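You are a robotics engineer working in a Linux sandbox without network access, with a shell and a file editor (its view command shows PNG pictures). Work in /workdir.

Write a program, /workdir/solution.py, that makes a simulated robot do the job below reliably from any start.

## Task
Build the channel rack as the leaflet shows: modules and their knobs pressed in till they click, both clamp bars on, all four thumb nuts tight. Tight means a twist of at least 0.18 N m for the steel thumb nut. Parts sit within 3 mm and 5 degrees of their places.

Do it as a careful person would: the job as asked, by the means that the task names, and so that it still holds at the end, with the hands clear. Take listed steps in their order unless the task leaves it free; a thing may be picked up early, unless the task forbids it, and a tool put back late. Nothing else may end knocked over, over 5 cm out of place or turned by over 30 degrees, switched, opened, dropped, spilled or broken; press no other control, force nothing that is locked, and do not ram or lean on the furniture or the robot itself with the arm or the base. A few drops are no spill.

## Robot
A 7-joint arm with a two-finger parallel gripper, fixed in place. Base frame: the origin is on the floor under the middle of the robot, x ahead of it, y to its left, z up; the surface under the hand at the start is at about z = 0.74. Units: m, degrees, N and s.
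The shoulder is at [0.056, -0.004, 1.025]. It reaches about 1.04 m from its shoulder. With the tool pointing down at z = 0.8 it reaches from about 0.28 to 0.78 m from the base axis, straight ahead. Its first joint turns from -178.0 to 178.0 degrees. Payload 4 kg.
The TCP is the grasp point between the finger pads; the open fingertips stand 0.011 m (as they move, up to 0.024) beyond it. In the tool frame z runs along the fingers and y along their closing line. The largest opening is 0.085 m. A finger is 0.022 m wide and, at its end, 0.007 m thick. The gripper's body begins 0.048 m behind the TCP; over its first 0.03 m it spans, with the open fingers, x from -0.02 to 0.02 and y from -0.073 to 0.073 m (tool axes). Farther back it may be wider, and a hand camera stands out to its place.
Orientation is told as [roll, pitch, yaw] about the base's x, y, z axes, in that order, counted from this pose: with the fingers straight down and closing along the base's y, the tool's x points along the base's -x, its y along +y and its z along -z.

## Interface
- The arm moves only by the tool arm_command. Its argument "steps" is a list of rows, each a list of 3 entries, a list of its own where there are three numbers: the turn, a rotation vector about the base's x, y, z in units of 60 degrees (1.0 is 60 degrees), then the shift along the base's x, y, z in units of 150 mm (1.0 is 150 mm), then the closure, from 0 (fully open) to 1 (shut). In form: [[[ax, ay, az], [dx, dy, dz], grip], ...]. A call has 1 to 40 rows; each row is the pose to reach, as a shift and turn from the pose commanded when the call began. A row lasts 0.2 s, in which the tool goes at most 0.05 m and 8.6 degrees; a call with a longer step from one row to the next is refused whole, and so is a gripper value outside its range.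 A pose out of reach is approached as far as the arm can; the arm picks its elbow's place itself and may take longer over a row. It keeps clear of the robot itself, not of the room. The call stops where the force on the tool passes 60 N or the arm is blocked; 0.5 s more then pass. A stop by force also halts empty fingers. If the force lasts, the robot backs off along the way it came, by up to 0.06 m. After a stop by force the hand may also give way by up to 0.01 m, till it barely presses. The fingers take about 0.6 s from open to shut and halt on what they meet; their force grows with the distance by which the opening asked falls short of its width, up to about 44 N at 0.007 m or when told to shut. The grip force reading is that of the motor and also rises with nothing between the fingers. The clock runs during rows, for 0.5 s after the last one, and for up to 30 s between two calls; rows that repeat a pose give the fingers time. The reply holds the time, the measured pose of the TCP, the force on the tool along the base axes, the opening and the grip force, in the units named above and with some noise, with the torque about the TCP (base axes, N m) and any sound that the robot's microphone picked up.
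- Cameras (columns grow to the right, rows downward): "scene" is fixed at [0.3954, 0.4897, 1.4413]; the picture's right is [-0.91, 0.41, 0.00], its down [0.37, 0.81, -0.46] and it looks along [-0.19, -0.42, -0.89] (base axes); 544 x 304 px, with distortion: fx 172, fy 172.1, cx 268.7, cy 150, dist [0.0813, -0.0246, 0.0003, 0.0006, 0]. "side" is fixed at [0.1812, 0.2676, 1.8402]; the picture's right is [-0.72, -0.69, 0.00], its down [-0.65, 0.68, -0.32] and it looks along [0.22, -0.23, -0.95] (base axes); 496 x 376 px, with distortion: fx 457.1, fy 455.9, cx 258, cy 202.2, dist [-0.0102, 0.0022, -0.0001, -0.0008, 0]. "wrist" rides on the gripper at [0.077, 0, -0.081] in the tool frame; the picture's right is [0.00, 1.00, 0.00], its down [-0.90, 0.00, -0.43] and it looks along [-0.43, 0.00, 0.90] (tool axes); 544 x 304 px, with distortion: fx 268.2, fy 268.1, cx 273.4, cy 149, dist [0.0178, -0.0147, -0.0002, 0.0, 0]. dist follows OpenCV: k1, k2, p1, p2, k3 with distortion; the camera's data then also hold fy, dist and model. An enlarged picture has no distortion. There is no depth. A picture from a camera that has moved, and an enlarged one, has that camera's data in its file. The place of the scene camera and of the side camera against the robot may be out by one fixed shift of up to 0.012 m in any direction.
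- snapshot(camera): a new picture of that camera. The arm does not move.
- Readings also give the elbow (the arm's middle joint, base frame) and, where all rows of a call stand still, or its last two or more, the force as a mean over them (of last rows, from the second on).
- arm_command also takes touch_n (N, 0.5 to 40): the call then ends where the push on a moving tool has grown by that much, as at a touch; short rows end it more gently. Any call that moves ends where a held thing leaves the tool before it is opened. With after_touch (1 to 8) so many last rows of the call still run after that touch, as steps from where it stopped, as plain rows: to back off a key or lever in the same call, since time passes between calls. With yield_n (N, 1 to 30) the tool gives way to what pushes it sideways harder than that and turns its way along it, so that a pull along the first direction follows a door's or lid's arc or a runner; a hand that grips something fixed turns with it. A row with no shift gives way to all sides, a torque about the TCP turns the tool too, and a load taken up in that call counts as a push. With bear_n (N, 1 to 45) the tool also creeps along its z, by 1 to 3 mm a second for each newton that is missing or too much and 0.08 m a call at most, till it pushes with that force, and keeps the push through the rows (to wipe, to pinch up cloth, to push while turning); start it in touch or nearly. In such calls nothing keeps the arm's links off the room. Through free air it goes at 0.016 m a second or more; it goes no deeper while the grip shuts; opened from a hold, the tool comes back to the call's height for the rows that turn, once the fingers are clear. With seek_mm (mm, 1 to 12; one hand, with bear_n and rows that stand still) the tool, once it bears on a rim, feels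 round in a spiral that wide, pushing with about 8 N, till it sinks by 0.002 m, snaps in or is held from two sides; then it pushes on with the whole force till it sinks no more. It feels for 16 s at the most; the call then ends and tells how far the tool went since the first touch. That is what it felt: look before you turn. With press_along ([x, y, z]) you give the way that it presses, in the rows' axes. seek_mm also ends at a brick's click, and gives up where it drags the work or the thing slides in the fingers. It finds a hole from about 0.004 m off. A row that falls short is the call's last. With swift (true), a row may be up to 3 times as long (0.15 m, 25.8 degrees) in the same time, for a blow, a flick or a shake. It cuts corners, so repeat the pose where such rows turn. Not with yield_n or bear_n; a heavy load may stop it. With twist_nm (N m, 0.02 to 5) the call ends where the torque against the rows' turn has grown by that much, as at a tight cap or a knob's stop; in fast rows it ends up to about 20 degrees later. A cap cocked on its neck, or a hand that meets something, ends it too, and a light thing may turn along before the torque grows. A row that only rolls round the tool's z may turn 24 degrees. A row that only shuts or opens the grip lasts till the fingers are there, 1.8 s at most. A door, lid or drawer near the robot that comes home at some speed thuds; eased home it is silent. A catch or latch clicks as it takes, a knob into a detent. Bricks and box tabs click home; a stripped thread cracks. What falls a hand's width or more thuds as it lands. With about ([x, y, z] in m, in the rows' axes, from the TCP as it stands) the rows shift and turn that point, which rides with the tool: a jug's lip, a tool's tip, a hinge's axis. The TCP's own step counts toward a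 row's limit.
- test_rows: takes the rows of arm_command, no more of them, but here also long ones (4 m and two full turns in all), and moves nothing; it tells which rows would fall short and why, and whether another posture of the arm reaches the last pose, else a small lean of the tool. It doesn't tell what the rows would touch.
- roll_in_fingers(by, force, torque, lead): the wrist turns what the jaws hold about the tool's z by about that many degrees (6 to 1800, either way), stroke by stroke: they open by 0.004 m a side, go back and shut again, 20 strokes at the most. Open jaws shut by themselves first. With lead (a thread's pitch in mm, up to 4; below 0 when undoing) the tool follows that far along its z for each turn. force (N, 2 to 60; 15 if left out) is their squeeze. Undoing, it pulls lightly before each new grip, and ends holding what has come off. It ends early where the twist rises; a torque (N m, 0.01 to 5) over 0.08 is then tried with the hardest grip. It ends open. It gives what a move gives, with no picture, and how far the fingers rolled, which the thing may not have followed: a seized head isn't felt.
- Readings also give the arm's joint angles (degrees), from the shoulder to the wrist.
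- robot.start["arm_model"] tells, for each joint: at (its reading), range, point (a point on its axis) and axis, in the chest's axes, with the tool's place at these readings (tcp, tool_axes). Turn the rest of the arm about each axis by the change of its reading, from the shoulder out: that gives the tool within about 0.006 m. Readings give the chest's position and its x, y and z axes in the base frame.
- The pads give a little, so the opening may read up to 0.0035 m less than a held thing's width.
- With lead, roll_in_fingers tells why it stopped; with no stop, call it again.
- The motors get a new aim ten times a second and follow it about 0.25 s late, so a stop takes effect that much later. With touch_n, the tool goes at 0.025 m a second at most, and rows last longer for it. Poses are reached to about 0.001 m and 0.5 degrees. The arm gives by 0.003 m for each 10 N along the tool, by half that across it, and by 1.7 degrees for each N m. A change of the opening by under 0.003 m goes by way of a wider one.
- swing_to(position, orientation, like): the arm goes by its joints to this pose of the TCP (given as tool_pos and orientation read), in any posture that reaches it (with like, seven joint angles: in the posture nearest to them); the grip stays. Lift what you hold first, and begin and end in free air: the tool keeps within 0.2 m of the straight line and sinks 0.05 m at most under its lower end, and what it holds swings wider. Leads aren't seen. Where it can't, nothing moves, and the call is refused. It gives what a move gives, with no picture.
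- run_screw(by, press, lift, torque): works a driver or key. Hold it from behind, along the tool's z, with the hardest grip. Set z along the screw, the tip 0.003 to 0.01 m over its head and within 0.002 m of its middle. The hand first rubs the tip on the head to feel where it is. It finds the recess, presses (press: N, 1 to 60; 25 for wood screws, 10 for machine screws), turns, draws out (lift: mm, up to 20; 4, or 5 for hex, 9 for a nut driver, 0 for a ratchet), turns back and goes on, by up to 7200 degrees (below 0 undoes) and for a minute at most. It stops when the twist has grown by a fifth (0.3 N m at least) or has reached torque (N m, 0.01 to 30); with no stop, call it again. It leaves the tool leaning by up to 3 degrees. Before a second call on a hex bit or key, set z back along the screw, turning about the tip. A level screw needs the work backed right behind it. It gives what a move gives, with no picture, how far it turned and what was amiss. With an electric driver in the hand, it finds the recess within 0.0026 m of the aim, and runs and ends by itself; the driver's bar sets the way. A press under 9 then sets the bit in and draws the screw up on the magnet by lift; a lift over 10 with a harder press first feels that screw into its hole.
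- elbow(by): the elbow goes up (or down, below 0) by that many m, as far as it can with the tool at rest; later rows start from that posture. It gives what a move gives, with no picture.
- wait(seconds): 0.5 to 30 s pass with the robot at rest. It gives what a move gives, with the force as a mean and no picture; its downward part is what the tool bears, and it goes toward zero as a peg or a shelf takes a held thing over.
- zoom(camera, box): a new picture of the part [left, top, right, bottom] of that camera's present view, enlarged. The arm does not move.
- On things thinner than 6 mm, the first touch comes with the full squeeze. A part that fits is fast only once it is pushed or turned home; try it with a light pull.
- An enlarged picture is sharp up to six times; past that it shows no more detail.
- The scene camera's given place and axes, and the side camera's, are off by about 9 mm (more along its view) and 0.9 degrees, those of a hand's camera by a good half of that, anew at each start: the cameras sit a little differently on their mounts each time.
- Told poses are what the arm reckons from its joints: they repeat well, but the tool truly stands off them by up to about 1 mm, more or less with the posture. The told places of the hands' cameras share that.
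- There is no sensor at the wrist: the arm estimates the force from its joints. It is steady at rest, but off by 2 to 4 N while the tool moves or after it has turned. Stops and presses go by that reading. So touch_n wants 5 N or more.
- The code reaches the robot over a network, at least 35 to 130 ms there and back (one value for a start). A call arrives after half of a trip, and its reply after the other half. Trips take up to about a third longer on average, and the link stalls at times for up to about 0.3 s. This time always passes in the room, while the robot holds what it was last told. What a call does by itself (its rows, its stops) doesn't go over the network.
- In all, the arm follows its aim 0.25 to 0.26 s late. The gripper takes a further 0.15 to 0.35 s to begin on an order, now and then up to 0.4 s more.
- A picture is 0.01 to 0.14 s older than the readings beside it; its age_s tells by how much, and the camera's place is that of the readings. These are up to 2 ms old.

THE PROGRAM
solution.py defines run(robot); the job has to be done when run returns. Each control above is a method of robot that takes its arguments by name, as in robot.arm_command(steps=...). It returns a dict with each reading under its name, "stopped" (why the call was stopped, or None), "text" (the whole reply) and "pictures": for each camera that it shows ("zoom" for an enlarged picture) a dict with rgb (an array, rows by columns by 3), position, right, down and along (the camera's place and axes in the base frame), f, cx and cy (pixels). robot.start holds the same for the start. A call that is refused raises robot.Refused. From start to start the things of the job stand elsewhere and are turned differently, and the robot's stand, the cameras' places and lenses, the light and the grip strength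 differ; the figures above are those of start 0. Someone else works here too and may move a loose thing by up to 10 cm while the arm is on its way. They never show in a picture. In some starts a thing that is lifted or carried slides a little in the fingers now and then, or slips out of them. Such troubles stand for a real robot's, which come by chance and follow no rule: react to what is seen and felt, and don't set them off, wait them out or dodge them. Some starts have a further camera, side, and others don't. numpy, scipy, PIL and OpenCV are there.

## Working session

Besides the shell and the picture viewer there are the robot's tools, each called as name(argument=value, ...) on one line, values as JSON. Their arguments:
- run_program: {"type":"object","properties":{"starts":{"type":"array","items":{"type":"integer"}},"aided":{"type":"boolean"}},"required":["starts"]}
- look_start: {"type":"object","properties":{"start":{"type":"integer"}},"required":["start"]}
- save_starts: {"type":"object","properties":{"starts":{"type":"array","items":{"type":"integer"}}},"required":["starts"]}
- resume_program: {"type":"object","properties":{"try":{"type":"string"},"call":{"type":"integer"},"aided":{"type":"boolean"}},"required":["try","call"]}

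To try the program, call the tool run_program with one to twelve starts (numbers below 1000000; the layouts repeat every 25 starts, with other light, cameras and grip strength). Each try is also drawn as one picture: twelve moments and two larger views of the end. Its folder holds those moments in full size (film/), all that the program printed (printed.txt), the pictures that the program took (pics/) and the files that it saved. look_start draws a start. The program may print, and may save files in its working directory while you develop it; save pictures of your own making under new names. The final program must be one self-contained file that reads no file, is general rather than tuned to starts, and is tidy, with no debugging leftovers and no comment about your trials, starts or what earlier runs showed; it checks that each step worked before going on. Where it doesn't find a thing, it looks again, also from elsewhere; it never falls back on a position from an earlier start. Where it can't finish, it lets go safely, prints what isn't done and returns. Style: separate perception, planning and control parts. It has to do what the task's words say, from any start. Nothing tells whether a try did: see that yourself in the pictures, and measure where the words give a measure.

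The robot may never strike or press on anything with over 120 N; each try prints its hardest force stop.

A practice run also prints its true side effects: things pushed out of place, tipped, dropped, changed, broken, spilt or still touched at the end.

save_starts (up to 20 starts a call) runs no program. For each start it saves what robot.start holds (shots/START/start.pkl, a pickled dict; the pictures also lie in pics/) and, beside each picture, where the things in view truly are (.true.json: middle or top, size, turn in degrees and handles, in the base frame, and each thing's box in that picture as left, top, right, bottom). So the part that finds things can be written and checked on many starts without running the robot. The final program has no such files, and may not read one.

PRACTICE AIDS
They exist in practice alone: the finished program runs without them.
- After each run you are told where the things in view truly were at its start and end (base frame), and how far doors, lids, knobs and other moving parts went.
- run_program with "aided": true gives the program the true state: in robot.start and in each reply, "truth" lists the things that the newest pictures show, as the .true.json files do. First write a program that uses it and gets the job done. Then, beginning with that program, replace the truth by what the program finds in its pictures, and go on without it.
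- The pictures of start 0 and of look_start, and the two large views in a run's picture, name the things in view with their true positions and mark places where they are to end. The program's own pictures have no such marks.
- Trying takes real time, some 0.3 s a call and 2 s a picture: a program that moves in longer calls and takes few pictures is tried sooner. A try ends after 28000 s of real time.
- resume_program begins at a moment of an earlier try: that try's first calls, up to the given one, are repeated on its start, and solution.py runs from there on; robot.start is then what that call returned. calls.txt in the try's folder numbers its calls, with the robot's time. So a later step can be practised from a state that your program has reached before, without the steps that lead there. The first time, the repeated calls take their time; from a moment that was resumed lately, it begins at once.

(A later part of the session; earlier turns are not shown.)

```bash
cd /workdir && ls && wc -l src/*.py && cat src/00_head.py src/10_parts.py
```

```text
__pycache__
exp1.py
exp10.py
exp2.py
exp3.py
exp4.py
exp5.py
exp6.py
exp7.py
exp8.py
exp9.py
main.py
mk.sh
pics
runs
shots
solution.py
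src
start0
tools
view
   104 src/00_head.py
   336 src/10_parts.py
   481 src/20_vision.py
   111 src/25_fallen.py
   111 src/30_kin.py
   398 src/40_plan.py
   167 src/50_arm.py
   331 src/60_job.py
   254 src/70_build.py
  2293 total
"""Builds the channel rack: seven modules, six knobs, two clamp bars and four thumb nuts.

The file has four parts: geometry and part drawings, perception, planning, and control.
Lengths are in metres and angles in degrees unless a name says otherwise. A pose is a 4x4 matrix.
"""
import contextlib
import functools
import itertools
from dataclasses import dataclass, replace

import cv2
import numpy as np
from scipy.optimize import least_squares, linear_sum_assignment
from scipy.spatial import ConvexHull
from scipy.spatial.transform import Rotation

# ======================================================================================
# Geometry
# ======================================================================================

MM = 0.001
UP = np.array([0.0, 0.0, 1.0])


def pose(rotation=np.eye(3), position=(0.0, 0.0, 0.0)):
    out = np.eye(4)
    out[:3, :3] = rotation
    out[:3, 3] = position
    return out


def shift(x=0.0, y=0.0, z=0.0):
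    return pose(position=(x, y, z))


def turn(axis, degrees):
    """Pose that turns about the named axis."""
    c, s = np.cos(np.radians(degrees)), np.sin(np.radians(degrees))
    i = ("xyz".index(axis) + 1) % 3
    j = (i + 1) % 3
    out = np.eye(4)
    out[i, i], out[i, j], out[j, i], out[j, j] = c, -s, s, c
    return out


def upright(position, yaw=0.0):
    return shift(*position) @ turn("z", yaw)


def inverse(frame):
    return pose(frame[:3, :3].T, -frame[:3, :3].T @ frame[:3, 3])


def apply(frame, points):
    return np.asarray(points, float) @ frame[:3, :3].T + frame[:3, 3]


def from_twist(twist):
    """Pose from a shift and a rotation vector in radians."""
    return pose(cv2.Rodrigues(np.array(twist[3:], float))[0], twist[:3])


def to_twist(frame):
    return np.r_[frame[:3, 3], Rotation.from_matrix(frame[:3, :3]).as_rotvec()]


def unit(vectors):
    return vectors / np.maximum(np.linalg.norm(vectors, axis=-1, keepdims=True), 1e-12)


def wrap(degrees):
    return (degrees + 180.0) % 360.0 - 180.0


def bearing(vector):
    return float(np.degrees(np.arctan2(vector[1], vector[0])))


def yaw_of(frame):
    return bearing(frame[:3, 0])


def tilt_of(frame):
    return float(np.degrees(np.arccos(np.clip(frame[2, 2], -1.0, 1.0))))


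def apart(a, b):
    """Horizontal distance between two poses."""
    return float(np.linalg.norm(a[:2, 3] - b[:2, 3]))


def angle_between(a, b):
    return float(np.degrees(np.linalg.norm(to_twist(inverse(a) @ b)[3:])))


def raised(frame, height):
    return shift(z=height) @ frame


def hand_pose(position, heading, lean=0.0):
    """Tool pose with the camera toward `heading` and the fingers swung that way by `lean`."""
    return upright(position, heading) @ turn("y", -lean) @ turn("x", 180.0)


# ======================================================================================
# Drawings of the parts and of the hand
# ======================================================================================
# Rack frame: middle of its top face, x along the row as read from the front, y to the back.
# A module's frame is the middle of its face plate, y toward the label. Knobs, bars and nuts have
# theirs in the middle of the top face.

LEAFLET_ORDER = ("white", "red", "yellow", "blue", "orange", "purple", "green")
KNOB_COLOURS = LEAFLET_ORDER[1:]

TABLE_HEIGHT = 0.74

RACK = np.array([354.0, 144.0, 63.0]) * MM
SLOT = np.array([38.0, 102.0]) * MM
SLOT_PITCH = 42 * MM
STUD_AT = np.array([162.0, 60.0]) * MM
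STUD_RADIUS, STUD_HEIGHT = 3 * MM, 27 * MM
COLLAR_RADIUS, COLLAR_HEIGHT = 8 * MM, 3 * MM

PLATE = np.array([41.0, 128.0, 3.0]) * MM
MODULE_BODY = np.array([37.0, 100.0]) * MM
MODULE_HEIGHT, MODULE_CHAMFER = 53 * MM, 25 * MM
HANDLE = np.array([12.0, 24.0, 22.0]) * MM
HANDLE_Y = -34 * MM
SHAFT_Y, SHAFT_RADIUS, SHAFT_HEIGHT = 18 * MM, 3 * MM, 13 * MM
DIAL_Y, DIAL_RADIUS, DOT_RADIUS = 18.2 * MM, 14.6 * MM, 0.95 * MM
LAMP_Y, LAMP_RADIUS = 24.2 * MM, 3.9 * MM

KNOB_RADIUS, KNOB_FACE_RADIUS, KNOB_CAP_RADIUS, KNOB_HEIGHT = 10 * MM, 8.5 * MM, 5 * MM, 18 * MM
BAR = np.array([348.0, 16.0, 10.0]) * MM
BAR_HOLE_RADIUS = 4.2 * MM
REST, BATTEN, BATTEN_X = np.array([360.0, 90.0, 8.0]) * MM, np.array([10.0, 90.0, 8.0]) * MM, 100 * MM
BAR_REST_HEIGHT = REST[2] + BATTEN[2] + BAR[2]
NUT_RADIUS, NUT_FACE_RADIUS, NUT_HOLE_RADIUS = 12.9 * MM, 12.5 * MM, 3.2 * MM
BOSS_RADIUS = 7.5 * MM
NUT_HEIGHT, KNURL_HEIGHT, THREAD_PITCH, THREAD_TRAVEL = 15 * MM, 11 * MM, 1 * MM, 6 * MM
TRAY, TRAY_WALL, TRAY_FLOOR = np.array([235.0, 335.0, 12.0]) * MM, 2.5 * MM, 4 * MM
LEAFLET, LEAFLET_SLOPE = np.array([424.0, 305.0]) * MM, 60.0

FULL_OPENING = 85.3 * MM
FINGER_HALF_WIDTH = 11 * MM
CAMERA_MOUNT = shift(0.077, 0.0, -0.0812) @ turn("y", -25.5) @ turn("z", 90.0)


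def slot_x(index):
    return (index - 3) * SLOT_PITCH


def fingertip(opening):
    """How far the fingertips stand beyond the grasp point; the linkage swings them out as they shut."""
    return float(np.sqrt(0.0575 ** 2 - (0.037 - (FULL_OPENING - opening) / 2) ** 2)) - 0.033


def both_sides(blocks):
    return np.array(blocks + [((low[0], -high[1], low[2]), (high[0], -low[1], high[2])) for low, high in blocks])


def finger_blocks(opening):
    """Boxes (low corner, high corner) in the tool frame that enclose both fingers."""
    tip, half = fingertip(opening), opening / 2
    return both_sides([((-0.011, half, tip - 0.018), (0.011, half + 0.0072, tip)),
                       ((-0.011, half, tip - 0.038), (0.011, half + 0.0135, tip - 0.018)),
                       ((-0.0145, half + 0.002, tip - 0.046), (0.0145, half + 0.022, tip - 0.038)),
                       ((-0.020, 0.006 + half / 2, -0.075), (0.020, half + 0.033, tip - 0.045))])


def body_blocks(opening):
    """Boxes for the rest of the hand: finger links, palm, camera and wrist."""
    tip, half = fingertip(opening), opening / 2
    links = both_sides([((-0.020, 0.0, -0.095), (0.020, 0.046 + 0.55 * half, tip - 0.062)),
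                        ((-0.020, 0.0, -0.095), (0.020, 0.064 + 0.1 * half, tip - 0.080))])
    return np.concatenate([links, [((-0.038, -0.048, -0.170), (0.038, 0.048, -0.075)),
                                   ((0.035, -0.065, -0.135), (0.110, 0.065, -0.060)),
                                   ((-0.055, -0.055, -0.360), (0.055, 0.055, -0.170))]])


def hand_blocks(opening):
    return np.concatenate([finger_blocks(opening), body_blocks(opening)])


def centred(size, x=0.0, y=0.0, top=0.0):
    """A box of the given size whose top face has its middle at the given place."""
    return (x - size[0] / 2, y - size[1] / 2, top - size[2]), (x + size[0] / 2, y + size[1] / 2, top)


BLOCKS = {
    "module": np.array([centred(PLATE), centred((*MODULE_BODY, MODULE_HEIGHT)), centred(HANDLE, 0, HANDLE_Y, HANDLE[2]),
                        centred((2 * SHAFT_RADIUS, 2 * SHAFT_RADIUS, SHAFT_HEIGHT), 0, SHAFT_Y, SHAFT_HEIGHT)]),
    "knob": np.array([centred((2 * KNOB_RADIUS, 2 * KNOB_RADIUS, KNOB_HEIGHT))]),
    "nut": np.array([centred((2 * NUT_RADIUS, 2 * NUT_RADIUS, NUT_HEIGHT))]),
    "bar": np.array([centred(BAR)]),
}
HEIGHT = {"module": MODULE_HEIGHT, "knob": KNOB_HEIGHT, "nut": NUT_HEIGHT, "bar": BAR[2]}
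FITTED_HEIGHT = {"module": PLATE[2], "knob": PLATE[2] + 3 * MM + KNOB_HEIGHT, "bar": PLATE[2] + BAR[2],
                 "nut": PLATE[2] + BAR[2] + NUT_HEIGHT}


def corners(low, high):
    return np.array(list(itertools.product(*zip(low, high))))


def extent(kind, frame, margin=10 * MM):
    """The corners of a box round a part."""
    return apply(frame, corners(BLOCKS[kind][:, 0].min(axis=0) - margin, BLOCKS[kind][:, 1].max(axis=0) + margin))


# An outline is an array with a point and the edge's direction there in each row.


def line(a, b, step=2 * MM, least=2):
    a, b = np.array(a, float), np.array(b, float)
    count = max(least, int(np.linalg.norm(b - a) / step))
    where = (np.arange(count)[:, None] + 0.5) / count
    return np.c_[a + where * (b - a), np.tile(unit(b - a), (count, 1))]


def rectangle(width, depth, x=0.0, y=0.0, z=0.0, step=2 * MM, trim=1.5 * MM):
    w, d = width / 2, depth / 2
    return np.vstack([line((x - w + trim, y + s * d, z), (x + w - trim, y + s * d, z), step) for s in (-1, 1)]
                     + [line((x + s * w, y - d + trim, z), (x + s * w, y + d - trim, z), step) for s in (-1, 1)])


def circle(radius, x=0.0, y=0.0, z=0.0, count=40):
    angle = np.linspace(0, 2 * np.pi, count, endpoint=False)
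    c, s, o = np.cos(angle), np.sin(angle), np.zeros(count)
    return np.c_[x + radius * c, y + radius * s, z + o, -s, c, o]


def facing(outline, eye, centre=(0.0, 0.0)):
    """The rows of a closed level outline whose outer side is turned to the eye."""
    normal = np.c_[outline[:, 4], -outline[:, 3]]
    normal *= np.sign(np.sum(normal * (outline[:, :2] - centre), axis=1))[:, None]
    return np.sum(normal * (eye[:2] - outline[:, :2]), axis=1) > 0


def flanks(radius, x, y, low, high, eye, step=1 * MM):
    """The two sides of an upright cylinder as the eye sees them."""
    toward = eye[:2] - (x, y)
    if np.linalg.norm(toward) < 0.2 * abs(eye[2] - high):
        return np.zeros((0, 6))
    side = radius * unit(np.array([-toward[1], toward[0]]))
    return np.vstack([line((x + s * side[0], y + s * side[1], low), (x + s * side[0], y + s * side[1], high), step)
                      for s in (-1, 1)])


def hidden(points, eye, low, high):
    """Which points a box hides from the eye."""
    ray = eye - points
    ray = np.where(np.abs(ray) < 1e-9, 1e-9, ray)
    a, b = (np.array(low) - points) / ray, (np.array(high) - points) / ray
    enter, leave = np.minimum(a, b).max(axis=1), np.maximum(a, b).min(axis=1)
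    return (enter < leave) & (leave > 1e-3) & (enter < 1.0)


def plate_outline(eye):
    return rectangle(*PLATE[:2])


def module_outline(eye):
    top, bottom = rectangle(*PLATE[:2]), rectangle(*PLATE[:2], z=-PLATE[2])
    edges = np.vstack([top, bottom[facing(bottom, eye)]])
    low, high = np.array([-7 * MM, HANDLE_Y - 13 * MM, 0.0]), np.array([7 * MM, HANDLE_Y + 13 * MM, HANDLE[2] + MM])
    return edges[~hidden(edges[:, :3], eye, low, high)]


def handle_outline(eye):
    return rectangle(*(HANDLE[:2] - 0.6 * MM), y=HANDLE_Y, z=HANDLE[2] - 0.3 * MM, step=1 * MM)


def whole_module_outline(eye):
    return np.vstack([module_outline(eye), handle_outline(eye)])


def dial_outline(eye):
    dots = [circle(DOT_RADIUS, DIAL_RADIUS * np.sin(angle), DIAL_Y + DIAL_RADIUS * np.cos(angle), count=8)
            for angle in np.radians(np.linspace(-135.0, 135.0, 11))]
    return np.vstack(dots)


def lamp_outline(eye):
    return circle(LAMP_RADIUS, y=LAMP_Y, count=48)


def joined(*shapes):
    return lambda eye: np.vstack([shape(eye) for shape in shapes])


def placed(shape, frame):
    """The outline of a shape that stands at `frame`."""
    def outline(eye):
        rows = shape(apply(inverse(frame), eye))
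        return np.c_[apply(frame, rows[:, :3]), rows[:, 3:] @ frame[:3, :3].T]
    return outline


def knob_face_outline(eye):
    return np.vstack([circle(KNOB_CAP_RADIUS), circle(9.4 * MM)])


def nut_face_outline(eye):
    return np.vstack([circle(NUT_HOLE_RADIUS), circle(NUT_FACE_RADIUS)])


def knob_outline(eye):
    rim = circle(KNOB_RADIUS, z=-1.5 * MM)
    return np.vstack([circle(KNOB_CAP_RADIUS), circle(KNOB_FACE_RADIUS, count=24), rim[~facing(rim, eye)],
                      flanks(KNOB_RADIUS, 0.0, 0.0, -KNOB_HEIGHT, -2 * MM, eye, 2 * MM)])


def nut_outline(eye):
    return np.vstack([circle(NUT_HOLE_RADIUS, count=32), circle(NUT_FACE_RADIUS, count=48),
                      flanks(NUT_RADIUS, 0.0, 0.0, -KNURL_HEIGHT, 0.0, eye, 2 * MM)])


def bar_outline(eye):
    ends = [line((s * BAR[0] / 2, -6.5 * MM, 0), (s * BAR[0] / 2, 6.5 * MM, 0), 1 * MM) for s in (-1, 1)]
    holes = [circle(BAR_HOLE_RADIUS, x=s * STUD_AT[0], count=28) for s in (-1, 1)]
    return np.vstack([rectangle(*BAR[:2], step=4 * MM)] + ends + holes)


def tray_outline(eye):
    return np.vstack([rectangle(*(TRAY[:2] - inset), step=4 * MM, trim=12 * MM) for inset in (0.0, 2 * TRAY_WALL)])


def leaflet_outline(eye):
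    return rectangle(*LEAFLET, y=LEAFLET[1] / 2, step=4 * MM)


def rack_outline(filled=(), knobs=(), bars=()):
    """Outline of the rack with modules and knobs in the given slots and bars on the given sides (-1 is the front)."""
    case = [rectangle(*RACK[:2], step=3 * MM)]
    case += [rectangle(*SLOT, x=slot_x(i), step=3 * MM) for i in range(7) if i not in filled]
    case += [circle(COLLAR_RADIUS, sx * STUD_AT[0], sy * STUD_AT[1], COLLAR_HEIGHT, 24)
             for sx in (-1, 1) for sy in (-1, 1) if sy not in bars]
    case += [rectangle(*PLATE[:2], x=slot_x(i), z=PLATE[2], step=6 * MM) for i in filled]
    case += [circle(radius, slot_x(i), SHAFT_Y, FITTED_HEIGHT["knob"], 16)
             for i in knobs for radius in (KNOB_CAP_RADIUS, KNOB_FACE_RADIUS)]
    edges = np.vstack(case)
    covers = [((-BAR[0] / 2, s * STUD_AT[1] - BAR[1] / 2, 0.0), (BAR[0] / 2, s * STUD_AT[1] + BAR[1] / 2, 14 * MM))
              for s in bars]
    covers += [centred((17 * MM, 17 * MM, KNOB_HEIGHT), slot_x(i), SHAFT_Y, FITTED_HEIGHT["knob"] - MM) for i in knobs]

    def outline(eye):
        seen = np.ones(len(edges), bool)
        for low, high in covers:
            seen &= ~hidden(edges[:, :3], eye, low, high)
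        return edges[seen]
    return outline



class Solid:
    """A part as a few convex pieces. Called with an eye, it gives the outline from that side, whichever it is."""

    SKETCH_ROWS, SKETCH_STEP = 40, 10.0

    def __init__(self, pieces, step):
        self.hulls = [ConvexHull(piece) for piece in pieces]
        self.vertices = np.vstack(pieces)[ConvexHull(np.vstack(pieces)).vertices]
        self.middle = (self.vertices.min(axis=0) + self.vertices.max(axis=0)) / 2
        self.size = np.ptp(self.vertices, axis=0)
        edges, normals = [], []
        for hull in self.hulls:
            for (face, corner), other in np.ndenumerate(hull.neighbors):
                pair = hull.equations[[face, other], :3]
                if face < other and pair[0] @ pair[1] < 0.9999:
                    edges.append(line(*hull.points[np.delete(hull.simplices[face], corner)], step, least=1))
                    normals += [pair] * len(edges[-1])
        self.edges, self.normals = np.vstack(edges), np.array(normals)
        self.sharp = np.sum(self.normals[:, 0] * self.normals[:, 1], axis=1) < 0.8

    def __call__(self, eye):
        lit = np.sum(self.normals * (eye - self.edges[:, :3])[:, None], axis=2) > 0
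        edges = self.edges[np.where(self.sharp, lit.any(axis=1), lit[:, 0] != lit[:, 1])]
        return edges[~self.hides(edges[:, :3], eye)]

    def hides(self, points, eye):
        out = np.zeros(len(points), bool)
        for hull in self.hulls:
            normals, offsets = hull.equations[:, :3].T, hull.equations[:, 3] + 0.1 * MM
            rate = (eye - points) @ normals
            rate[np.abs(rate) < 1e-9] = 1e-9
            crossing = -(points @ normals + offsets) / rate
            out |= np.where(rate < 0, crossing, 0.0).max(axis=1) < np.where(rate < 0, 1.0, crossing).min(axis=1)
        return out

    def sketch(self, toward):
        """A few outline points, their directions, and points just inside and just outside the silhouette."""
        def spread(weights):
            return np.searchsorted(np.cumsum(weights) / weights.sum(), (np.arange(self.SKETCH_ROWS) + 0.5) / self.SKETCH_ROWS)

        eye = self.middle + 0.4 * toward
        points, along = np.hsplit(self(eye), 2)
        across = np.cross(along, unit(eye - points))
        lengths, across = np.linalg.norm(across, axis=1), 0.08 * np.median(self.size) * unit(across)
        left, right = (self.hides(2 * probes - eye, eye) for probes in (points + across, points - across))
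        rows, border = spread(lengths), spread(lengths * (left != right))
        points, inward = points - self.middle, np.where(left[:, None], across, -across)
        return points[rows], along[rows], (points + inward)[border], (points - inward)[border]

    def sketches(self):
        return np.array([[self.sketch(apply(turn("z", azimuth) @ turn("y", polar), UP))
                          for azimuth in np.arange(-180.0, 181.0, self.SKETCH_STEP)]
                         for polar in np.arange(0.0, 181.0, self.SKETCH_STEP)], np.float32)

    def sketched(self, directions):
        """The nearest of the stored sketches for each of many directions."""
        x, y, z = directions.T
        angles = np.degrees([np.arctan2(np.hypot(x, y), z), np.arctan2(y, x) + np.pi])
        return self.sketches[tuple(np.round(angles / self.SKETCH_STEP).astype(int))]


def turned(*rings, x=0.0, y=0.0, count=24):
    """The corners of a round piece with the given (radius, height) rings."""
    return np.vstack([circle(radius, x, y, z, count)[:, :3] for radius, z in rings])


def spot(radius, z, x=0.0):
    """A round mark or hole on a level face."""
    return turned((radius, z - 0.2 * MM), (radius, z + 0.2 * MM), x=x, count=12)


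MODULE_PROFILE = ((-MODULE_BODY[1] / 2, -PLATE[2]), (MODULE_BODY[1] / 2, -PLATE[2]), (-MODULE_BODY[1] / 2, -MODULE_HEIGHT),
                  (MODULE_BODY[1] / 2, MODULE_CHAMFER - MODULE_HEIGHT), (MODULE_BODY[1] / 2 - MODULE_CHAMFER, -MODULE_HEIGHT))
SOLIDS = {
    "module": Solid([corners(*BLOCKS["module"][0]), corners(*BLOCKS["module"][2]),
                     np.array([(side * MODULE_BODY[0] / 2, y, z) for side in (-1, 1) for y, z in MODULE_PROFILE])], 4 * MM),
    "knob": Solid([turned((KNOB_FACE_RADIUS, 0.0), (9.5 * MM, -1.5 * MM), (KNOB_RADIUS, -KNOB_HEIGHT)),
                   spot(KNOB_CAP_RADIUS, 0.0), spot(SHAFT_RADIUS, -KNOB_HEIGHT)], 2 * MM),
    "nut": Solid([turned((NUT_FACE_RADIUS, 0.0), (NUT_FACE_RADIUS, -KNURL_HEIGHT)),
                  turned((BOSS_RADIUS, -KNURL_HEIGHT), (BOSS_RADIUS, -NUT_HEIGHT), count=16),
                  spot(NUT_HOLE_RADIUS, 0.0), spot(NUT_HOLE_RADIUS, -NUT_HEIGHT)], 2 * MM),
    "bar": Solid([corners(*BLOCKS["bar"][0])]
                 + [spot(BAR_HOLE_RADIUS, z, side * STUD_AT[0]) for side in (-1, 1) for z in (0.0, -BAR[2])], 5 * MM),
}
```

```bash
cd /workdir && cat src/20_vision.py
```

```text
# ======================================================================================
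# Perception
# ======================================================================================


class View:
    """One undistorted picture of the hand camera, with the hand's pose when it was taken."""

    def __init__(self, picture, opening, correction=None):
        axes = np.c_[picture["right"], picture["down"], picture["along"]]
        self.told = pose(Rotation.from_matrix(axes).as_matrix(), picture["position"])
        self.tool = self.told @ inverse(CAMERA_MOUNT)
        self.rgb = np.ascontiguousarray(picture["rgb"], np.float32)
        self.f, self.centre = float(picture["f"]), np.array([picture["cx"], picture["cy"]], float)
        self.opening = opening
        self.calibrate(correction)

    def calibrate(self, correction):
        """Applies the camera's true seat on its mount and masks the fingers."""
        self.camera = self.told if correction is None else self.told @ correction
        self.eye = self.camera[:3, 3]
        self.clear = np.ones(self.rgb.shape[:2], np.uint8)
        margin = 9 * MM if correction is None else 1.2 * MM
        for low, high in finger_blocks(self.opening):
            self.cover(self.tool, low - margin, high + margin)

    def cover(self, frame, low, high):
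        """Masks what a box hides."""
        pixels, depth = self.project(apply(frame, corners(low, high)))
        if depth.min() > 0.005:
            cv2.fillConvexPoly(self.clear, cv2.convexHull(np.clip(pixels, -2e4, 2e4).astype(np.int32)), 0)

    def project(self, points):
        local = (np.asarray(points) - self.eye) @ self.camera[:3, :3]
        depth = local[..., 2]
        return self.centre + self.f * local[..., :2] / np.maximum(depth, 1e-3)[..., None], depth

    def sample(self, pixels, image=None):
        """Colours at the given pixels (rows by columns by 2) and whether they are in clear view."""
        grid = np.clip(pixels, -1e4, 1e4).astype(np.float32)
        colours = cv2.remap(self.rgb if image is None else image, grid, None, cv2.INTER_LINEAR,
                            borderMode=cv2.BORDER_REPLICATE)
        return colours, cv2.remap(self.clear, grid, None, cv2.INTER_NEAREST) > 0

    def colours(self, frame, points):
        """Colours of those points of a frame that are in clear view."""
        colours, clear = self.sample(self.project(apply(frame, points))[0][None])
        return colours[clear]

    def pixel_size(self, point):
        return float(max(self.project(point)[1], 0.02)) / self.f

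    def rectify(self, frame, half_x, half_y, cell):
        """The picture laid onto the frame's xy plane; rows run along y and the middle is its origin."""
        xs = np.arange(-round(half_x / cell), round(half_x / cell) + 1) * cell
        ys = np.arange(-round(half_y / cell), round(half_y / cell) + 1) * cell
        plane = frame[:3, 3] + xs[None, :, None] * frame[:3, 0] + ys[:, None, None] * frame[:3, 1]
        blur = 0.45 * cell / self.pixel_size(frame[:3, 3])
        image = cv2.GaussianBlur(self.rgb, (0, 0), blur) if blur > 0.5 else self.rgb
        pixels, depth = self.project(plane)
        colours, clear = self.sample(pixels, image)
        return colours, clear & (depth > 0.02)


def edge_field(image, clear):
    """Per cell, the edge's direction as a doubled-angle vector whose length saturates at 1."""
    smooth = cv2.GaussianBlur(image, (0, 0), 0.7)
    gx, gy = cv2.Sobel(smooth, cv2.CV_32F, 1, 0) / 8, cv2.Sobel(smooth, cv2.CV_32F, 0, 1) / 8
    xx, yy, xy = (gx * gx).sum(axis=2), (gy * gy).sum(axis=2), (gx * gy).sum(axis=2)
    inner = cv2.erode(clear.astype(np.uint8), np.ones((3, 3), np.uint8)) > 0
    grain = np.median((xx + yy)[inner]) if inner.any() else 0.0
    weight = inner / (xx + yy + np.clip(12.0 * grain, 16.0, 150.0))
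    return np.dstack([(xx - yy) * weight, 2 * xy * weight]).astype(np.float32)


def match_scores(edges, outline, eye, cell):
    """How well the outline, shifted to each cell, lies on edges of its own direction (-1 to 1)."""
    def flatten(points):
        return eye[:2] + (points[:, :2] - eye[:2]) * (eye[2] / (eye[2] - points[:, 2]))[:, None]

    spots = flatten(outline[:, :3])
    along = flatten(outline[:, :3] + 1e-4 * outline[:, 3:]) - spots
    doubled = 2 * np.arctan2(along[:, 1], along[:, 0]) + np.pi
    reach = np.ceil(np.abs(spots).max(axis=0) / cell).astype(int) + 1
    kernel = np.zeros((2 * reach[1] + 2, 2 * reach[0] + 2, 2), np.float32)
    place = spots / cell + reach
    base = np.floor(place).astype(int)
    for offset in itertools.product((0, 1), repeat=2):
        share = np.prod(1 - np.abs(place - base - offset), axis=1) / len(spots)
        np.add.at(kernel, (base[:, 1] + offset[1], base[:, 0] + offset[0]),
                  share[:, None] * np.c_[np.cos(doubled), np.sin(doubled)])
    return sum(cv2.filter2D(edges[..., k], -1, kernel[..., k], anchor=tuple(int(r) for r in reach),
                            borderType=cv2.BORDER_CONSTANT) for k in (0, 1))


def search(views, shape, guess, radius, yaws=(0.0,), cell=None, count=1, spacing=20 * MM):
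    """The best places of a shape in the guess's plane, as (score, pose), best first."""
    eye = apply(inverse(guess), views[0].eye)
    radius = np.broadcast_to(radius, 2)
    outlines = []
    for yaw in yaws:
        spin = turn("z", yaw)
        outline = shape(apply(inverse(spin), eye))
        outlines.append(np.c_[apply(spin, outline[:, :3]), apply(spin, outline[:, 3:])])
    half = np.abs(np.vstack(outlines)[:, :2]).max(axis=0) + 6 * MM + radius
    cell = cell or max(0.9 * views[0].pixel_size(guess[:3, 3]), half.max() / 220, 0.3 * MM)
    planes = [view.rectify(guess, half[0], half[1], cell) for view in views]
    edges = sum(edge_field(*plane) for plane in planes)
    edges /= np.maximum(np.sum([clear for _, clear in planes], axis=0), 1)[..., None]
    best, best_yaw = np.full(edges.shape[:2], -1.0, np.float32), np.zeros(edges.shape[:2], np.float32)
    for yaw, outline in zip(yaws, outlines):
        scores = match_scores(edges, outline, eye, cell)
        best_yaw[scores > best] = yaw
        best = np.maximum(best, scores)
    ys, xs = (np.indices(best.shape) - np.array(best.shape)[:, None, None] // 2) * cell
    best[(np.abs(xs) > radius[0] + cell / 2) | (np.abs(ys) > radius[1] + cell / 2)] = -1.0
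    found = []
    for _ in range(count):
        at = np.unravel_index(np.argmax(best), best.shape)
        found.append((float(best[at]), guess @ upright((xs[at], ys[at], 0.0), float(best_yaw[at]))))
        best[np.hypot(xs - xs[at], ys - ys[at]) < spacing] = -1.0
    return found


@dataclass
class Fit:
    """A fitted pose, the share of the visible outline that lies on edges, and the pictures' information."""
    pose: np.ndarray
    support: float
    seen: float
    information: np.ndarray


def edge_offsets(view, outline, frame, reach):
    """For each visible outline point: the offset to the nearest edge, its weight and its Jacobian."""
    points = apply(frame, outline[:, :3])
    pixels, depth = view.project(points)
    along = view.project(points + 1e-4 * outline[:, 3:] @ frame[:3, :3].T)[0] - pixels
    along = unit(along)
    normal = np.c_[-along[:, 1], along[:, 0]]
    size = np.maximum(depth, 0.02) / view.f
    span = max(3, int(np.ceil(reach / np.median(size)))) + 3
    steps = np.arange(-span, span + 1.0)
    grid = pixels[:, None] + steps[None, :, None] * normal[:, None]
    strips = [view.sample(grid + side * along[:, None]) for side in (-1.5, 0.0, 1.5)]
    visible = strips[1][1][:, span - 3:span + 4].all(axis=1) & (depth > 0.02)
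    slope = cv2.filter2D(sum(strip for strip, _ in strips) / 3, -1, np.array([[-1, -2.5, 0, 2.5, 1]], np.float32) / 9,
                         borderType=cv2.BORDER_REPLICATE)
    strength = np.linalg.norm(slope, axis=2) * strips[1][1]
    left, middle, right = strength[:, :-2], strength[:, 1:-1], strength[:, 2:]
    peak = (middle >= left) & (middle > right) & (middle > 3.0)
    where = steps[1:-1] + 0.5 * (left - right) / np.minimum(left - 2 * middle + right, -1e-6)
    width = np.maximum(reach / size, 1.2)[:, None]
    merit = peak * np.sqrt(middle) * np.exp(-0.5 * np.minimum((where / width) ** 2, 50.0)) * (np.abs(where) < 2 * width)
    rows, chosen = np.arange(len(points)), merit.argmax(axis=1)
    contrast = middle[rows, chosen]
    weight = (merit[rows, chosen] > 0) * contrast / (contrast + 8.0)

    slant = np.sum(normal * (pixels - view.centre), axis=1) / view.f
    push = (np.c_[normal, -slant] @ view.camera[:3, :3].T @ frame[:3, :3]) / size[:, None]
    jacobian = np.c_[push, np.cross(outline[:, :3], push)]
    offset = np.where(weight > 0, where[rows, chosen], 0.0)
    return offset[visible], weight[visible], jacobian[visible], size[visible]


def fit_pose(views, shape, start, spread, prior=None, reaches=(1.5 * MM, 0.8 * MM, 0.5 * MM, 0.35 * MM)):
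    """Refines a pose on the edges in the pictures.

    `spread` tells how far it may differ from `prior`: x, y, z in mm and three turns in degrees.
    """
    prior = start if prior is None else prior
    stiffness = np.diag(1 / np.r_[np.array(spread[:3]) * MM, np.radians(spread[3:])] ** 2)
    frame, support, seen, information = start, 0.0, 0.0, np.zeros((6, 6))
    for reach in reaches:
        outlines = [shape(apply(inverse(frame), view.eye)) for view in views]
        parts = [edge_offsets(view, outline, frame, reach) for view, outline in zip(views, outlines)]
        offset, weight, jacobian, size = (np.concatenate(column) for column in zip(*parts))
        if len(offset) < 8:
            return Fit(frame, 0.0, 0.0, np.zeros((6, 6)))
        scale = np.maximum(0.5 * reach / size, 0.5)
        noise = np.maximum(0.4 * MM / size, 1.0)
        drift, step = to_twist(inverse(prior) @ frame), np.zeros(6)
        for _ in range(5):
            trust = weight / (1 + ((offset - jacobian @ step) / scale) ** 2) / noise ** 2
            information = jacobian.T @ (jacobian * trust[:, None])
            step = np.linalg.solve(information + stiffness, jacobian.T @ (trust * offset) - stiffness @ drift)
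        frame = frame @ from_twist(step)
        support = float(np.mean((weight > 0) & (np.abs(offset - jacobian @ step) < np.maximum(noise, reach / size))))
        seen = len(offset) / max(len(outline) for outline in outlines)
    return Fit(frame, support, seen, information)


def calibrate_hand_camera(views, fits):
    """The camera's seat on its mount and the rack's pose, from fits of the rack in several views."""
    slack = np.diag(np.r_[[0.4 * MM] * 3, [0.0015] * 3] ** 2)
    seen = [inverse(view.camera) @ fit.pose for view, fit in zip(views, fits)]
    whiteners = [np.linalg.cholesky(np.linalg.inv(4 * np.linalg.inv(fit.information) + slack)).T for fit in fits]
    first = upright(fits[0].pose[:3, 3], yaw_of(fits[0].pose))

    def unpack(x):
        return from_twist(x[:6] * 1e-3), first @ from_twist(np.r_[x[6:9], 0.0, 0.0, x[9]] * 1e-3)

    def misfit(x):
        correction, rack = unpack(x)
        return np.concatenate([whiten @ to_twist(inverse(view.told @ correction @ local) @ rack)
                               for view, local, whiten in zip(views, seen, whiteners)] + [x[:3] / 6.0, x[3:6] / 12.0])

    solution = least_squares(misfit, np.zeros(10), loss="soft_l1", f_scale=2.0)
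    return *unpack(solution.x), float(np.sqrt(np.mean(solution.fun ** 2)))


# ---- Finding the parts ---------------------------------------------------------------


@dataclass(eq=False)
class Thing:
    """A part as last seen: its kind, pose, colour name, mean colour and how well it matched."""
    kind: str
    pose: np.ndarray
    rgb: np.ndarray
    quality: float
    colour: str = ""

    def __str__(self):
        return f"{self.colour} {self.kind}".strip()


def ground_point(view, height, pixel):
    ray = view.camera[:3, :3] @ np.r_[(np.array(pixel) - view.centre) / view.f, 1.0]
    return view.eye + ray * (height - view.eye[2]) / min(ray[2], -0.3)


def field_of_view(view, height):
    """The middle (as a level pose) and half sizes of what the view shows at the given height."""
    rows, columns = view.clear.shape
    middle = upright(ground_point(view, height, (columns / 2, rows / 2)), yaw_of(view.camera))
    ends = apply(inverse(middle), [ground_point(view, height, p) for p in corners((0, 0), (columns, rows))])
    low, high = np.clip(ends.min(axis=0), -0.4, 0.4), np.clip(ends.max(axis=0), -0.4, 0.4)
    return middle @ shift(*(low + high) / 2), (high - low)[:2] / 2


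def showing(views, frame, points, share=0.7):
    """The views that show most of the given points."""
    return [view for view in views if len(view.colours(frame, points)) >= share * len(points)]


def chroma(rgb):
    return (np.max(rgb, axis=-1) - np.min(rgb, axis=-1)) / (np.max(rgb, axis=-1) + 10.0)


def hue(rgb):
    return float(cv2.cvtColor(np.array([[rgb]], np.float32), cv2.COLOR_RGB2HSV)[0, 0, 0])


def paint(views, frame, points):
    """The colour at the points in the view with the least glare, and how evenly they are coloured."""
    samples = [view.colours(frame, points) for view in views]
    samples = [sample for sample in samples if len(sample) > len(points) / 3]
    if not samples:
        return np.zeros(3), 0.0
    middles = [np.median(sample, axis=0) for sample in samples]
    even = [np.mean(np.linalg.norm(sample - middle, axis=1) < 18 + 0.16 * np.linalg.norm(middle))
            for sample, middle in zip(samples, middles)]
    return max(middles, key=chroma), float(np.median(even))


def distinct(candidates, spacing):
    """The best of (score, pose) pairs that lie at least `spacing` apart."""
    kept = []
    for score, frame in sorted(candidates, key=lambda candidate: -candidate[0]):
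        if all(apart(frame, other) > spacing for _, other in kept):
            kept.append((score, frame))
    return kept


def ring(radius, count=20):
    return circle(radius, count=count)[:, :3]


PAINT_SPOTS = {
    "module": MM * np.array([(x, y, 0) for x in (-16, 16) for y in range(-60, 11, 10)]
                            + [(x, y, 0) for x in (-16, -8, 0, 8, 16) for y in (60, -12, -59)]),
    "knob": ring(7.2 * MM),
    "nut": np.vstack([ring(6 * MM), ring(10 * MM)]),
    "bar": MM * np.array([(x, y, 0) for x in range(-150, 151, 20) for y in (-4, 4)]),
}


def check_module(views, score, frame):
    """The module at a candidate place, with its way round read from the handle, or None."""
    views = showing(views, frame, PAINT_SPOTS["module"], 0.6)
    if paint(views, frame, PAINT_SPOTS["module"])[1] < 0.5:
        return None
    frame = fit_pose(views, plate_outline, frame, (10, 10, 1, 1, 1, 5), reaches=(3 * MM, 2 * MM, MM)).pose
    rgb, even = paint(views, frame, PAINT_SPOTS["module"])
    if even < 0.75:
        return None
    ways = [frame, frame @ turn("z", 180.0)]
    handles = [max(search([view], handle_outline, way, 2.5 * MM, cell=0.8 * MM)[0][0] for view in views)
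               for way in ways]
    fit = fit_pose(views, whole_module_outline, ways[int(np.argmax(handles))], (10, 10, 0.5, 0.5, 0.5, 5),
                   reaches=(1.5 * MM, MM))
    if max(handles) < 0.35 or abs(handles[0] - handles[1]) < 0.15 or fit.support < 0.6:
        return None
    return Thing("module", fit.pose, rgb, (score + even + fit.support + max(handles)) / 4)


def check_round(kind, views, score, frame):
    """The knob or nut at a candidate place, or None."""
    views = showing(views, frame, PAINT_SPOTS[kind], 0.8)
    if not views:
        return None
    fit = fit_pose(views, knob_outline if kind == "knob" else nut_outline, frame, (5, 5, 1, 0.01, 0.01, 0.01),
                   reaches=(2 * MM, MM, MM))
    rgb, even = paint(views, fit.pose, PAINT_SPOTS[kind])
    if kind == "knob":
        plausible = score > 0.62 and fit.support > 0.55 and chroma(rgb) > 0.12
    else:
        plausible = score > 0.75 and fit.support > 0.4 and chroma(rgb) < 0.24
    return Thing(kind, fit.pose, rgb, (score + even + fit.support) / 3) if plausible and even > 0.7 else None


def find_things(kind, views, table):
    """The upright modules, knobs or nuts that the views show, best first."""
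    shape, yaws, cell = {"module": (plate_outline, np.arange(0.0, 180.0, 4.0), 2 * MM),
                         "knob": (knob_face_outline, (0.0,), MM), "nut": (nut_face_outline, (0.0,), MM)}[kind]
    candidates = []
    for view in views:
        middle, radius = field_of_view(view, table + TRAY_FLOOR / 2 + HEIGHT[kind])
        candidates += search([view], shape, middle, radius, yaws, cell, count=8, spacing=15 * cell)
    things = [check_module(views, score, frame) if kind == "module" else check_round(kind, views, score, frame)
              for score, frame in distinct([c for c in candidates if c[0] > 0.5], 3 * MM)]
    kept = []
    for thing in sorted(filter(None, things), key=lambda thing: -thing.quality):
        if all(apart(thing.pose, other.pose) > 17 * cell for other in kept):
            kept.append(thing)
    return kept


FINE = (1.2 * MM, 0.7 * MM, 0.45 * MM, 0.3 * MM)


def outline_of(thing):
    if thing.kind == "module":
        return joined(whole_module_outline, lamp_outline if thing.colour == "white" else dial_outline)
    return {"knob": knob_outline, "nut": nut_outline, "bar": bar_outline}[thing.kind]


def measure(shape, view, expected, radius, spread, turns=(0.0,)):
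    """A fit of a shape that lies within `radius` of the expected pose."""
    _, start = search([view], shape, expected, radius, turns)[0]
    return fit_pose([view], shape, start, spread, reaches=FINE)


def likeliest_slide(view, shape, pads):
    """Where a shape that sat at `pads` fits the picture best after sliding and swinging between the fingers."""
    scale = min(1.0, view.pixel_size(pads[:3, 3]) / (0.55 * MM))
    edges = edge_field(cv2.resize(view.rgb, None, fx=scale, fy=scale, interpolation=cv2.INTER_AREA),
                       cv2.resize(view.clear, None, fx=scale, fy=scale, interpolation=cv2.INTER_NEAREST))
    outline = shape(apply(inverse(pads), view.eye))
    offsets = MM * np.array([(x, 0.0, z) for x in np.arange(-9.0, 9.1, 0.75) for z in np.arange(-6.0, 14.1, 0.8)])
    best = (-np.inf, pads)
    for angle in np.arange(-21.0, 21.1, 1.5):
        swung = pads @ turn("y", angle)
        points = apply(swung, outline[:, :3])
        along = view.project(points + 1e-4 * outline[:, 3:] @ swung[:3, :3].T)[0] - view.project(points)[0]
        doubled = 2 * np.arctan2(along[:, 1], along[:, 0]) + np.pi
        pixels = (view.project(points + (offsets @ pads[:3, :3].T)[:, None])[0] + 0.5) * scale - 0.5
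        met = cv2.remap(edges, np.clip(pixels, -1e4, 1e4).astype(np.float32), None, cv2.INTER_LINEAR)
        scores = np.mean(met[..., 0] * np.cos(doubled) + met[..., 1] * np.sin(doubled), axis=1)
        scores -= 0.5 * np.linalg.norm(offsets, axis=1) + abs(angle) / 1000
        if scores.max() > best[0]:
            best = (scores.max(), pads @ shift(*offsets[scores.argmax()]) @ turn("y", angle))
    return best[1]


def measure_in_fingers(view, thing, seat):
    """A fit of a held part that was last known to sit at `seat` in the tool frame."""
    pads = view.tool @ shift(z=fingertip(view.opening) - 6 * MM)
    local = inverse(pads) @ view.tool @ seat
    shape = placed(outline_of(thing), local)
    swing = 1.5 if thing.kind in ("module", "bar") else 0.4
    radius = (0.0, 2 * MM) if thing.kind == "bar" else 2 * MM
    starts = [search([view], outline_of(thing), view.tool @ seat, radius)[0][1] @ inverse(local),
              likeliest_slide(view, shape, pads)]
    still, slid = (fit_pose([view], shape, start, (1, 1, give, 0.3, swing, 0.5), reaches=FINE)
                   for start, give in zip(starts, (0.4, 1.0)))
    fit = slid if slid.support > still.support + 0.08 else still
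    return replace(fit, pose=fit.pose @ local)


def find_bars(views, near, radius, yaws):
    """The bars that lie level near the given pose."""
    bars = []
    for score, frame in search(views, bar_outline, near, radius, yaws, 1.5 * MM, count=2, spacing=18 * MM):
        fit = fit_pose(views, bar_outline, frame, (10, 10, 3, 0.01, 0.5, 5), reaches=(2 * MM, 1.5 * MM, 1.2 * MM))
        rgb, _ = paint(views, fit.pose, PAINT_SPOTS["bar"])
        if score > 0.7 and fit.support > 0.7 and chroma(rgb) < 0.24:
            bars.append(Thing("bar", fit.pose, rgb, score))
    return bars


def find_rack(view, outline, near):
    """The best fit of the rack in the view, with its front toward the side of `near`'s front."""
    found = search([view], outline, near, (0.35, 0.2), np.arange(-90.0, 90.0, 2.0), 2.5 * MM, count=3)
    return max((fit_pose([view], outline, frame, (20, 20, 10, 1.5, 1.5, 3), reaches=np.array([4, 3, 2, 1.5, 1]) * MM)
                for _, frame in found), key=lambda fit: fit.support)


def find_trays(views, rack):
    """The poses of the trays' rims, at most one on either side of the rack."""
    trays = []
    for side in (-1, 1):
        middle = rack @ shift(side * 0.34, 0.0, TRAY[2] - RACK[2])
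        score, frame = search(views, tray_outline, middle, (0.11, 0.15), np.arange(-24.0, 24.1, 0.5), 1.5 * MM)[0]
        near = showing(views, frame, tray_outline(None)[:, :3], 0.15)
        if score > 0.27 and near:
            starts = [frame @ shift(x * MM, y * MM) for x, y in itertools.product((-6, -3, 0, 3, 6), repeat=2)]
            fits = [fit_pose(near, tray_outline, start, (2, 2, 0.5, 0.01, 0.01, 1), reaches=(1.5 * MM, MM)) for start in starts]
            trays.append(max(fits, key=lambda fit: fit.support).pose)
    return trays


class Room:
    """For each spot of the table, how far round it the pictures show plain, empty surface."""

    HALF, CELL = (0.6, 0.3), 2 * MM

    def __init__(self, views, rack):
        self.frame = rack @ shift(z=TRAY_FLOOR - RACK[2])
        planes = [view.rectify(self.frame, *self.HALF, self.CELL) for view in views]
        seen = np.sum([clear for _, clear in planes], axis=0)
        edges = sum(np.linalg.norm(edge_field(*plane), axis=2) for plane in planes) / np.maximum(seen, 1)
        plain = (cv2.GaussianBlur(edges, (0, 0), 1.0) < 0.22) & (seen > 0)
        self.radius = cv2.distanceTransform(plain.astype(np.uint8), cv2.DIST_L2, 5) * self.CELL

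    def at(self, points):
        cells = np.round((apply(inverse(self.frame), points)[:, :2] + self.HALF) / self.CELL).astype(int)
        return self.radius[cells[:, 1], cells[:, 0]]


def find_leaflet(view, rack):
    """The pose of the leaflet's foot, or None."""
    guesses = [rack @ upright((0.0, y, -RACK[2]), yaw) @ turn("x", LEAFLET_SLOPE)
               for y in np.arange(0.09, 0.26, 0.012) for yaw in np.arange(-12.0, 12.1, 3.0)]
    _, frame = max((search([view], leaflet_outline, guess, (0.13, 6 * MM), cell=3 * MM)[0] for guess in guesses),
                   key=lambda found: found[0])
    fit = fit_pose([view], leaflet_outline, frame, (30, 3, 30, 1, 8, 1), reaches=(8 * MM, 5 * MM, 3 * MM, 2 * MM, MM))
    return fit.pose if fit.support > 0.7 else None


HUES = {"red": 5.0, "orange": 23.0, "yellow": 48.0, "green": 122.0, "blue": 221.0, "purple": 276.0}


def washed_out(rgb):
    """Whether a warm colour is so bright that its hue can't be trusted."""
    return rgb[0] > 248.0 and chroma(rgb) > 0.1 and 30.0 < hue(rgb) < 70.0


def colour_cost(rgb, name):
    if name == "white":
        return 400.0 * max(chroma(rgb) - 0.15, 0.0) + 0.5 * max(120.0 - np.max(rgb), 0.0)
    return abs(wrap(hue(rgb) - HUES[name])) + 400.0 * max(0.24 - chroma(rgb), 0.0)


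def name_colours(things, names):
    """Gives each name to at most one of the things, and returns those that got one."""
    others = [name for name in LEAFLET_ORDER if name not in names]
    things = [thing for thing in things if min(colour_cost(thing.rgb, name) for name in names)
              < min([colour_cost(thing.rgb, name) + 12.0 for name in others] + [60.0])]
    if not things:
        return []
    costs = np.array([[min(colour_cost(thing.rgb, name), 60.0) ** 2 + 400.0 * (1.0 - thing.quality) for name in names]
                      for thing in things])
    named = []
    for row, column in zip(*linear_sum_assignment(costs)):
        if colour_cost(things[row].rgb, names[column]) < 60.0:
            things[row].colour = names[column]
            named.append(things[row])
    return named
```

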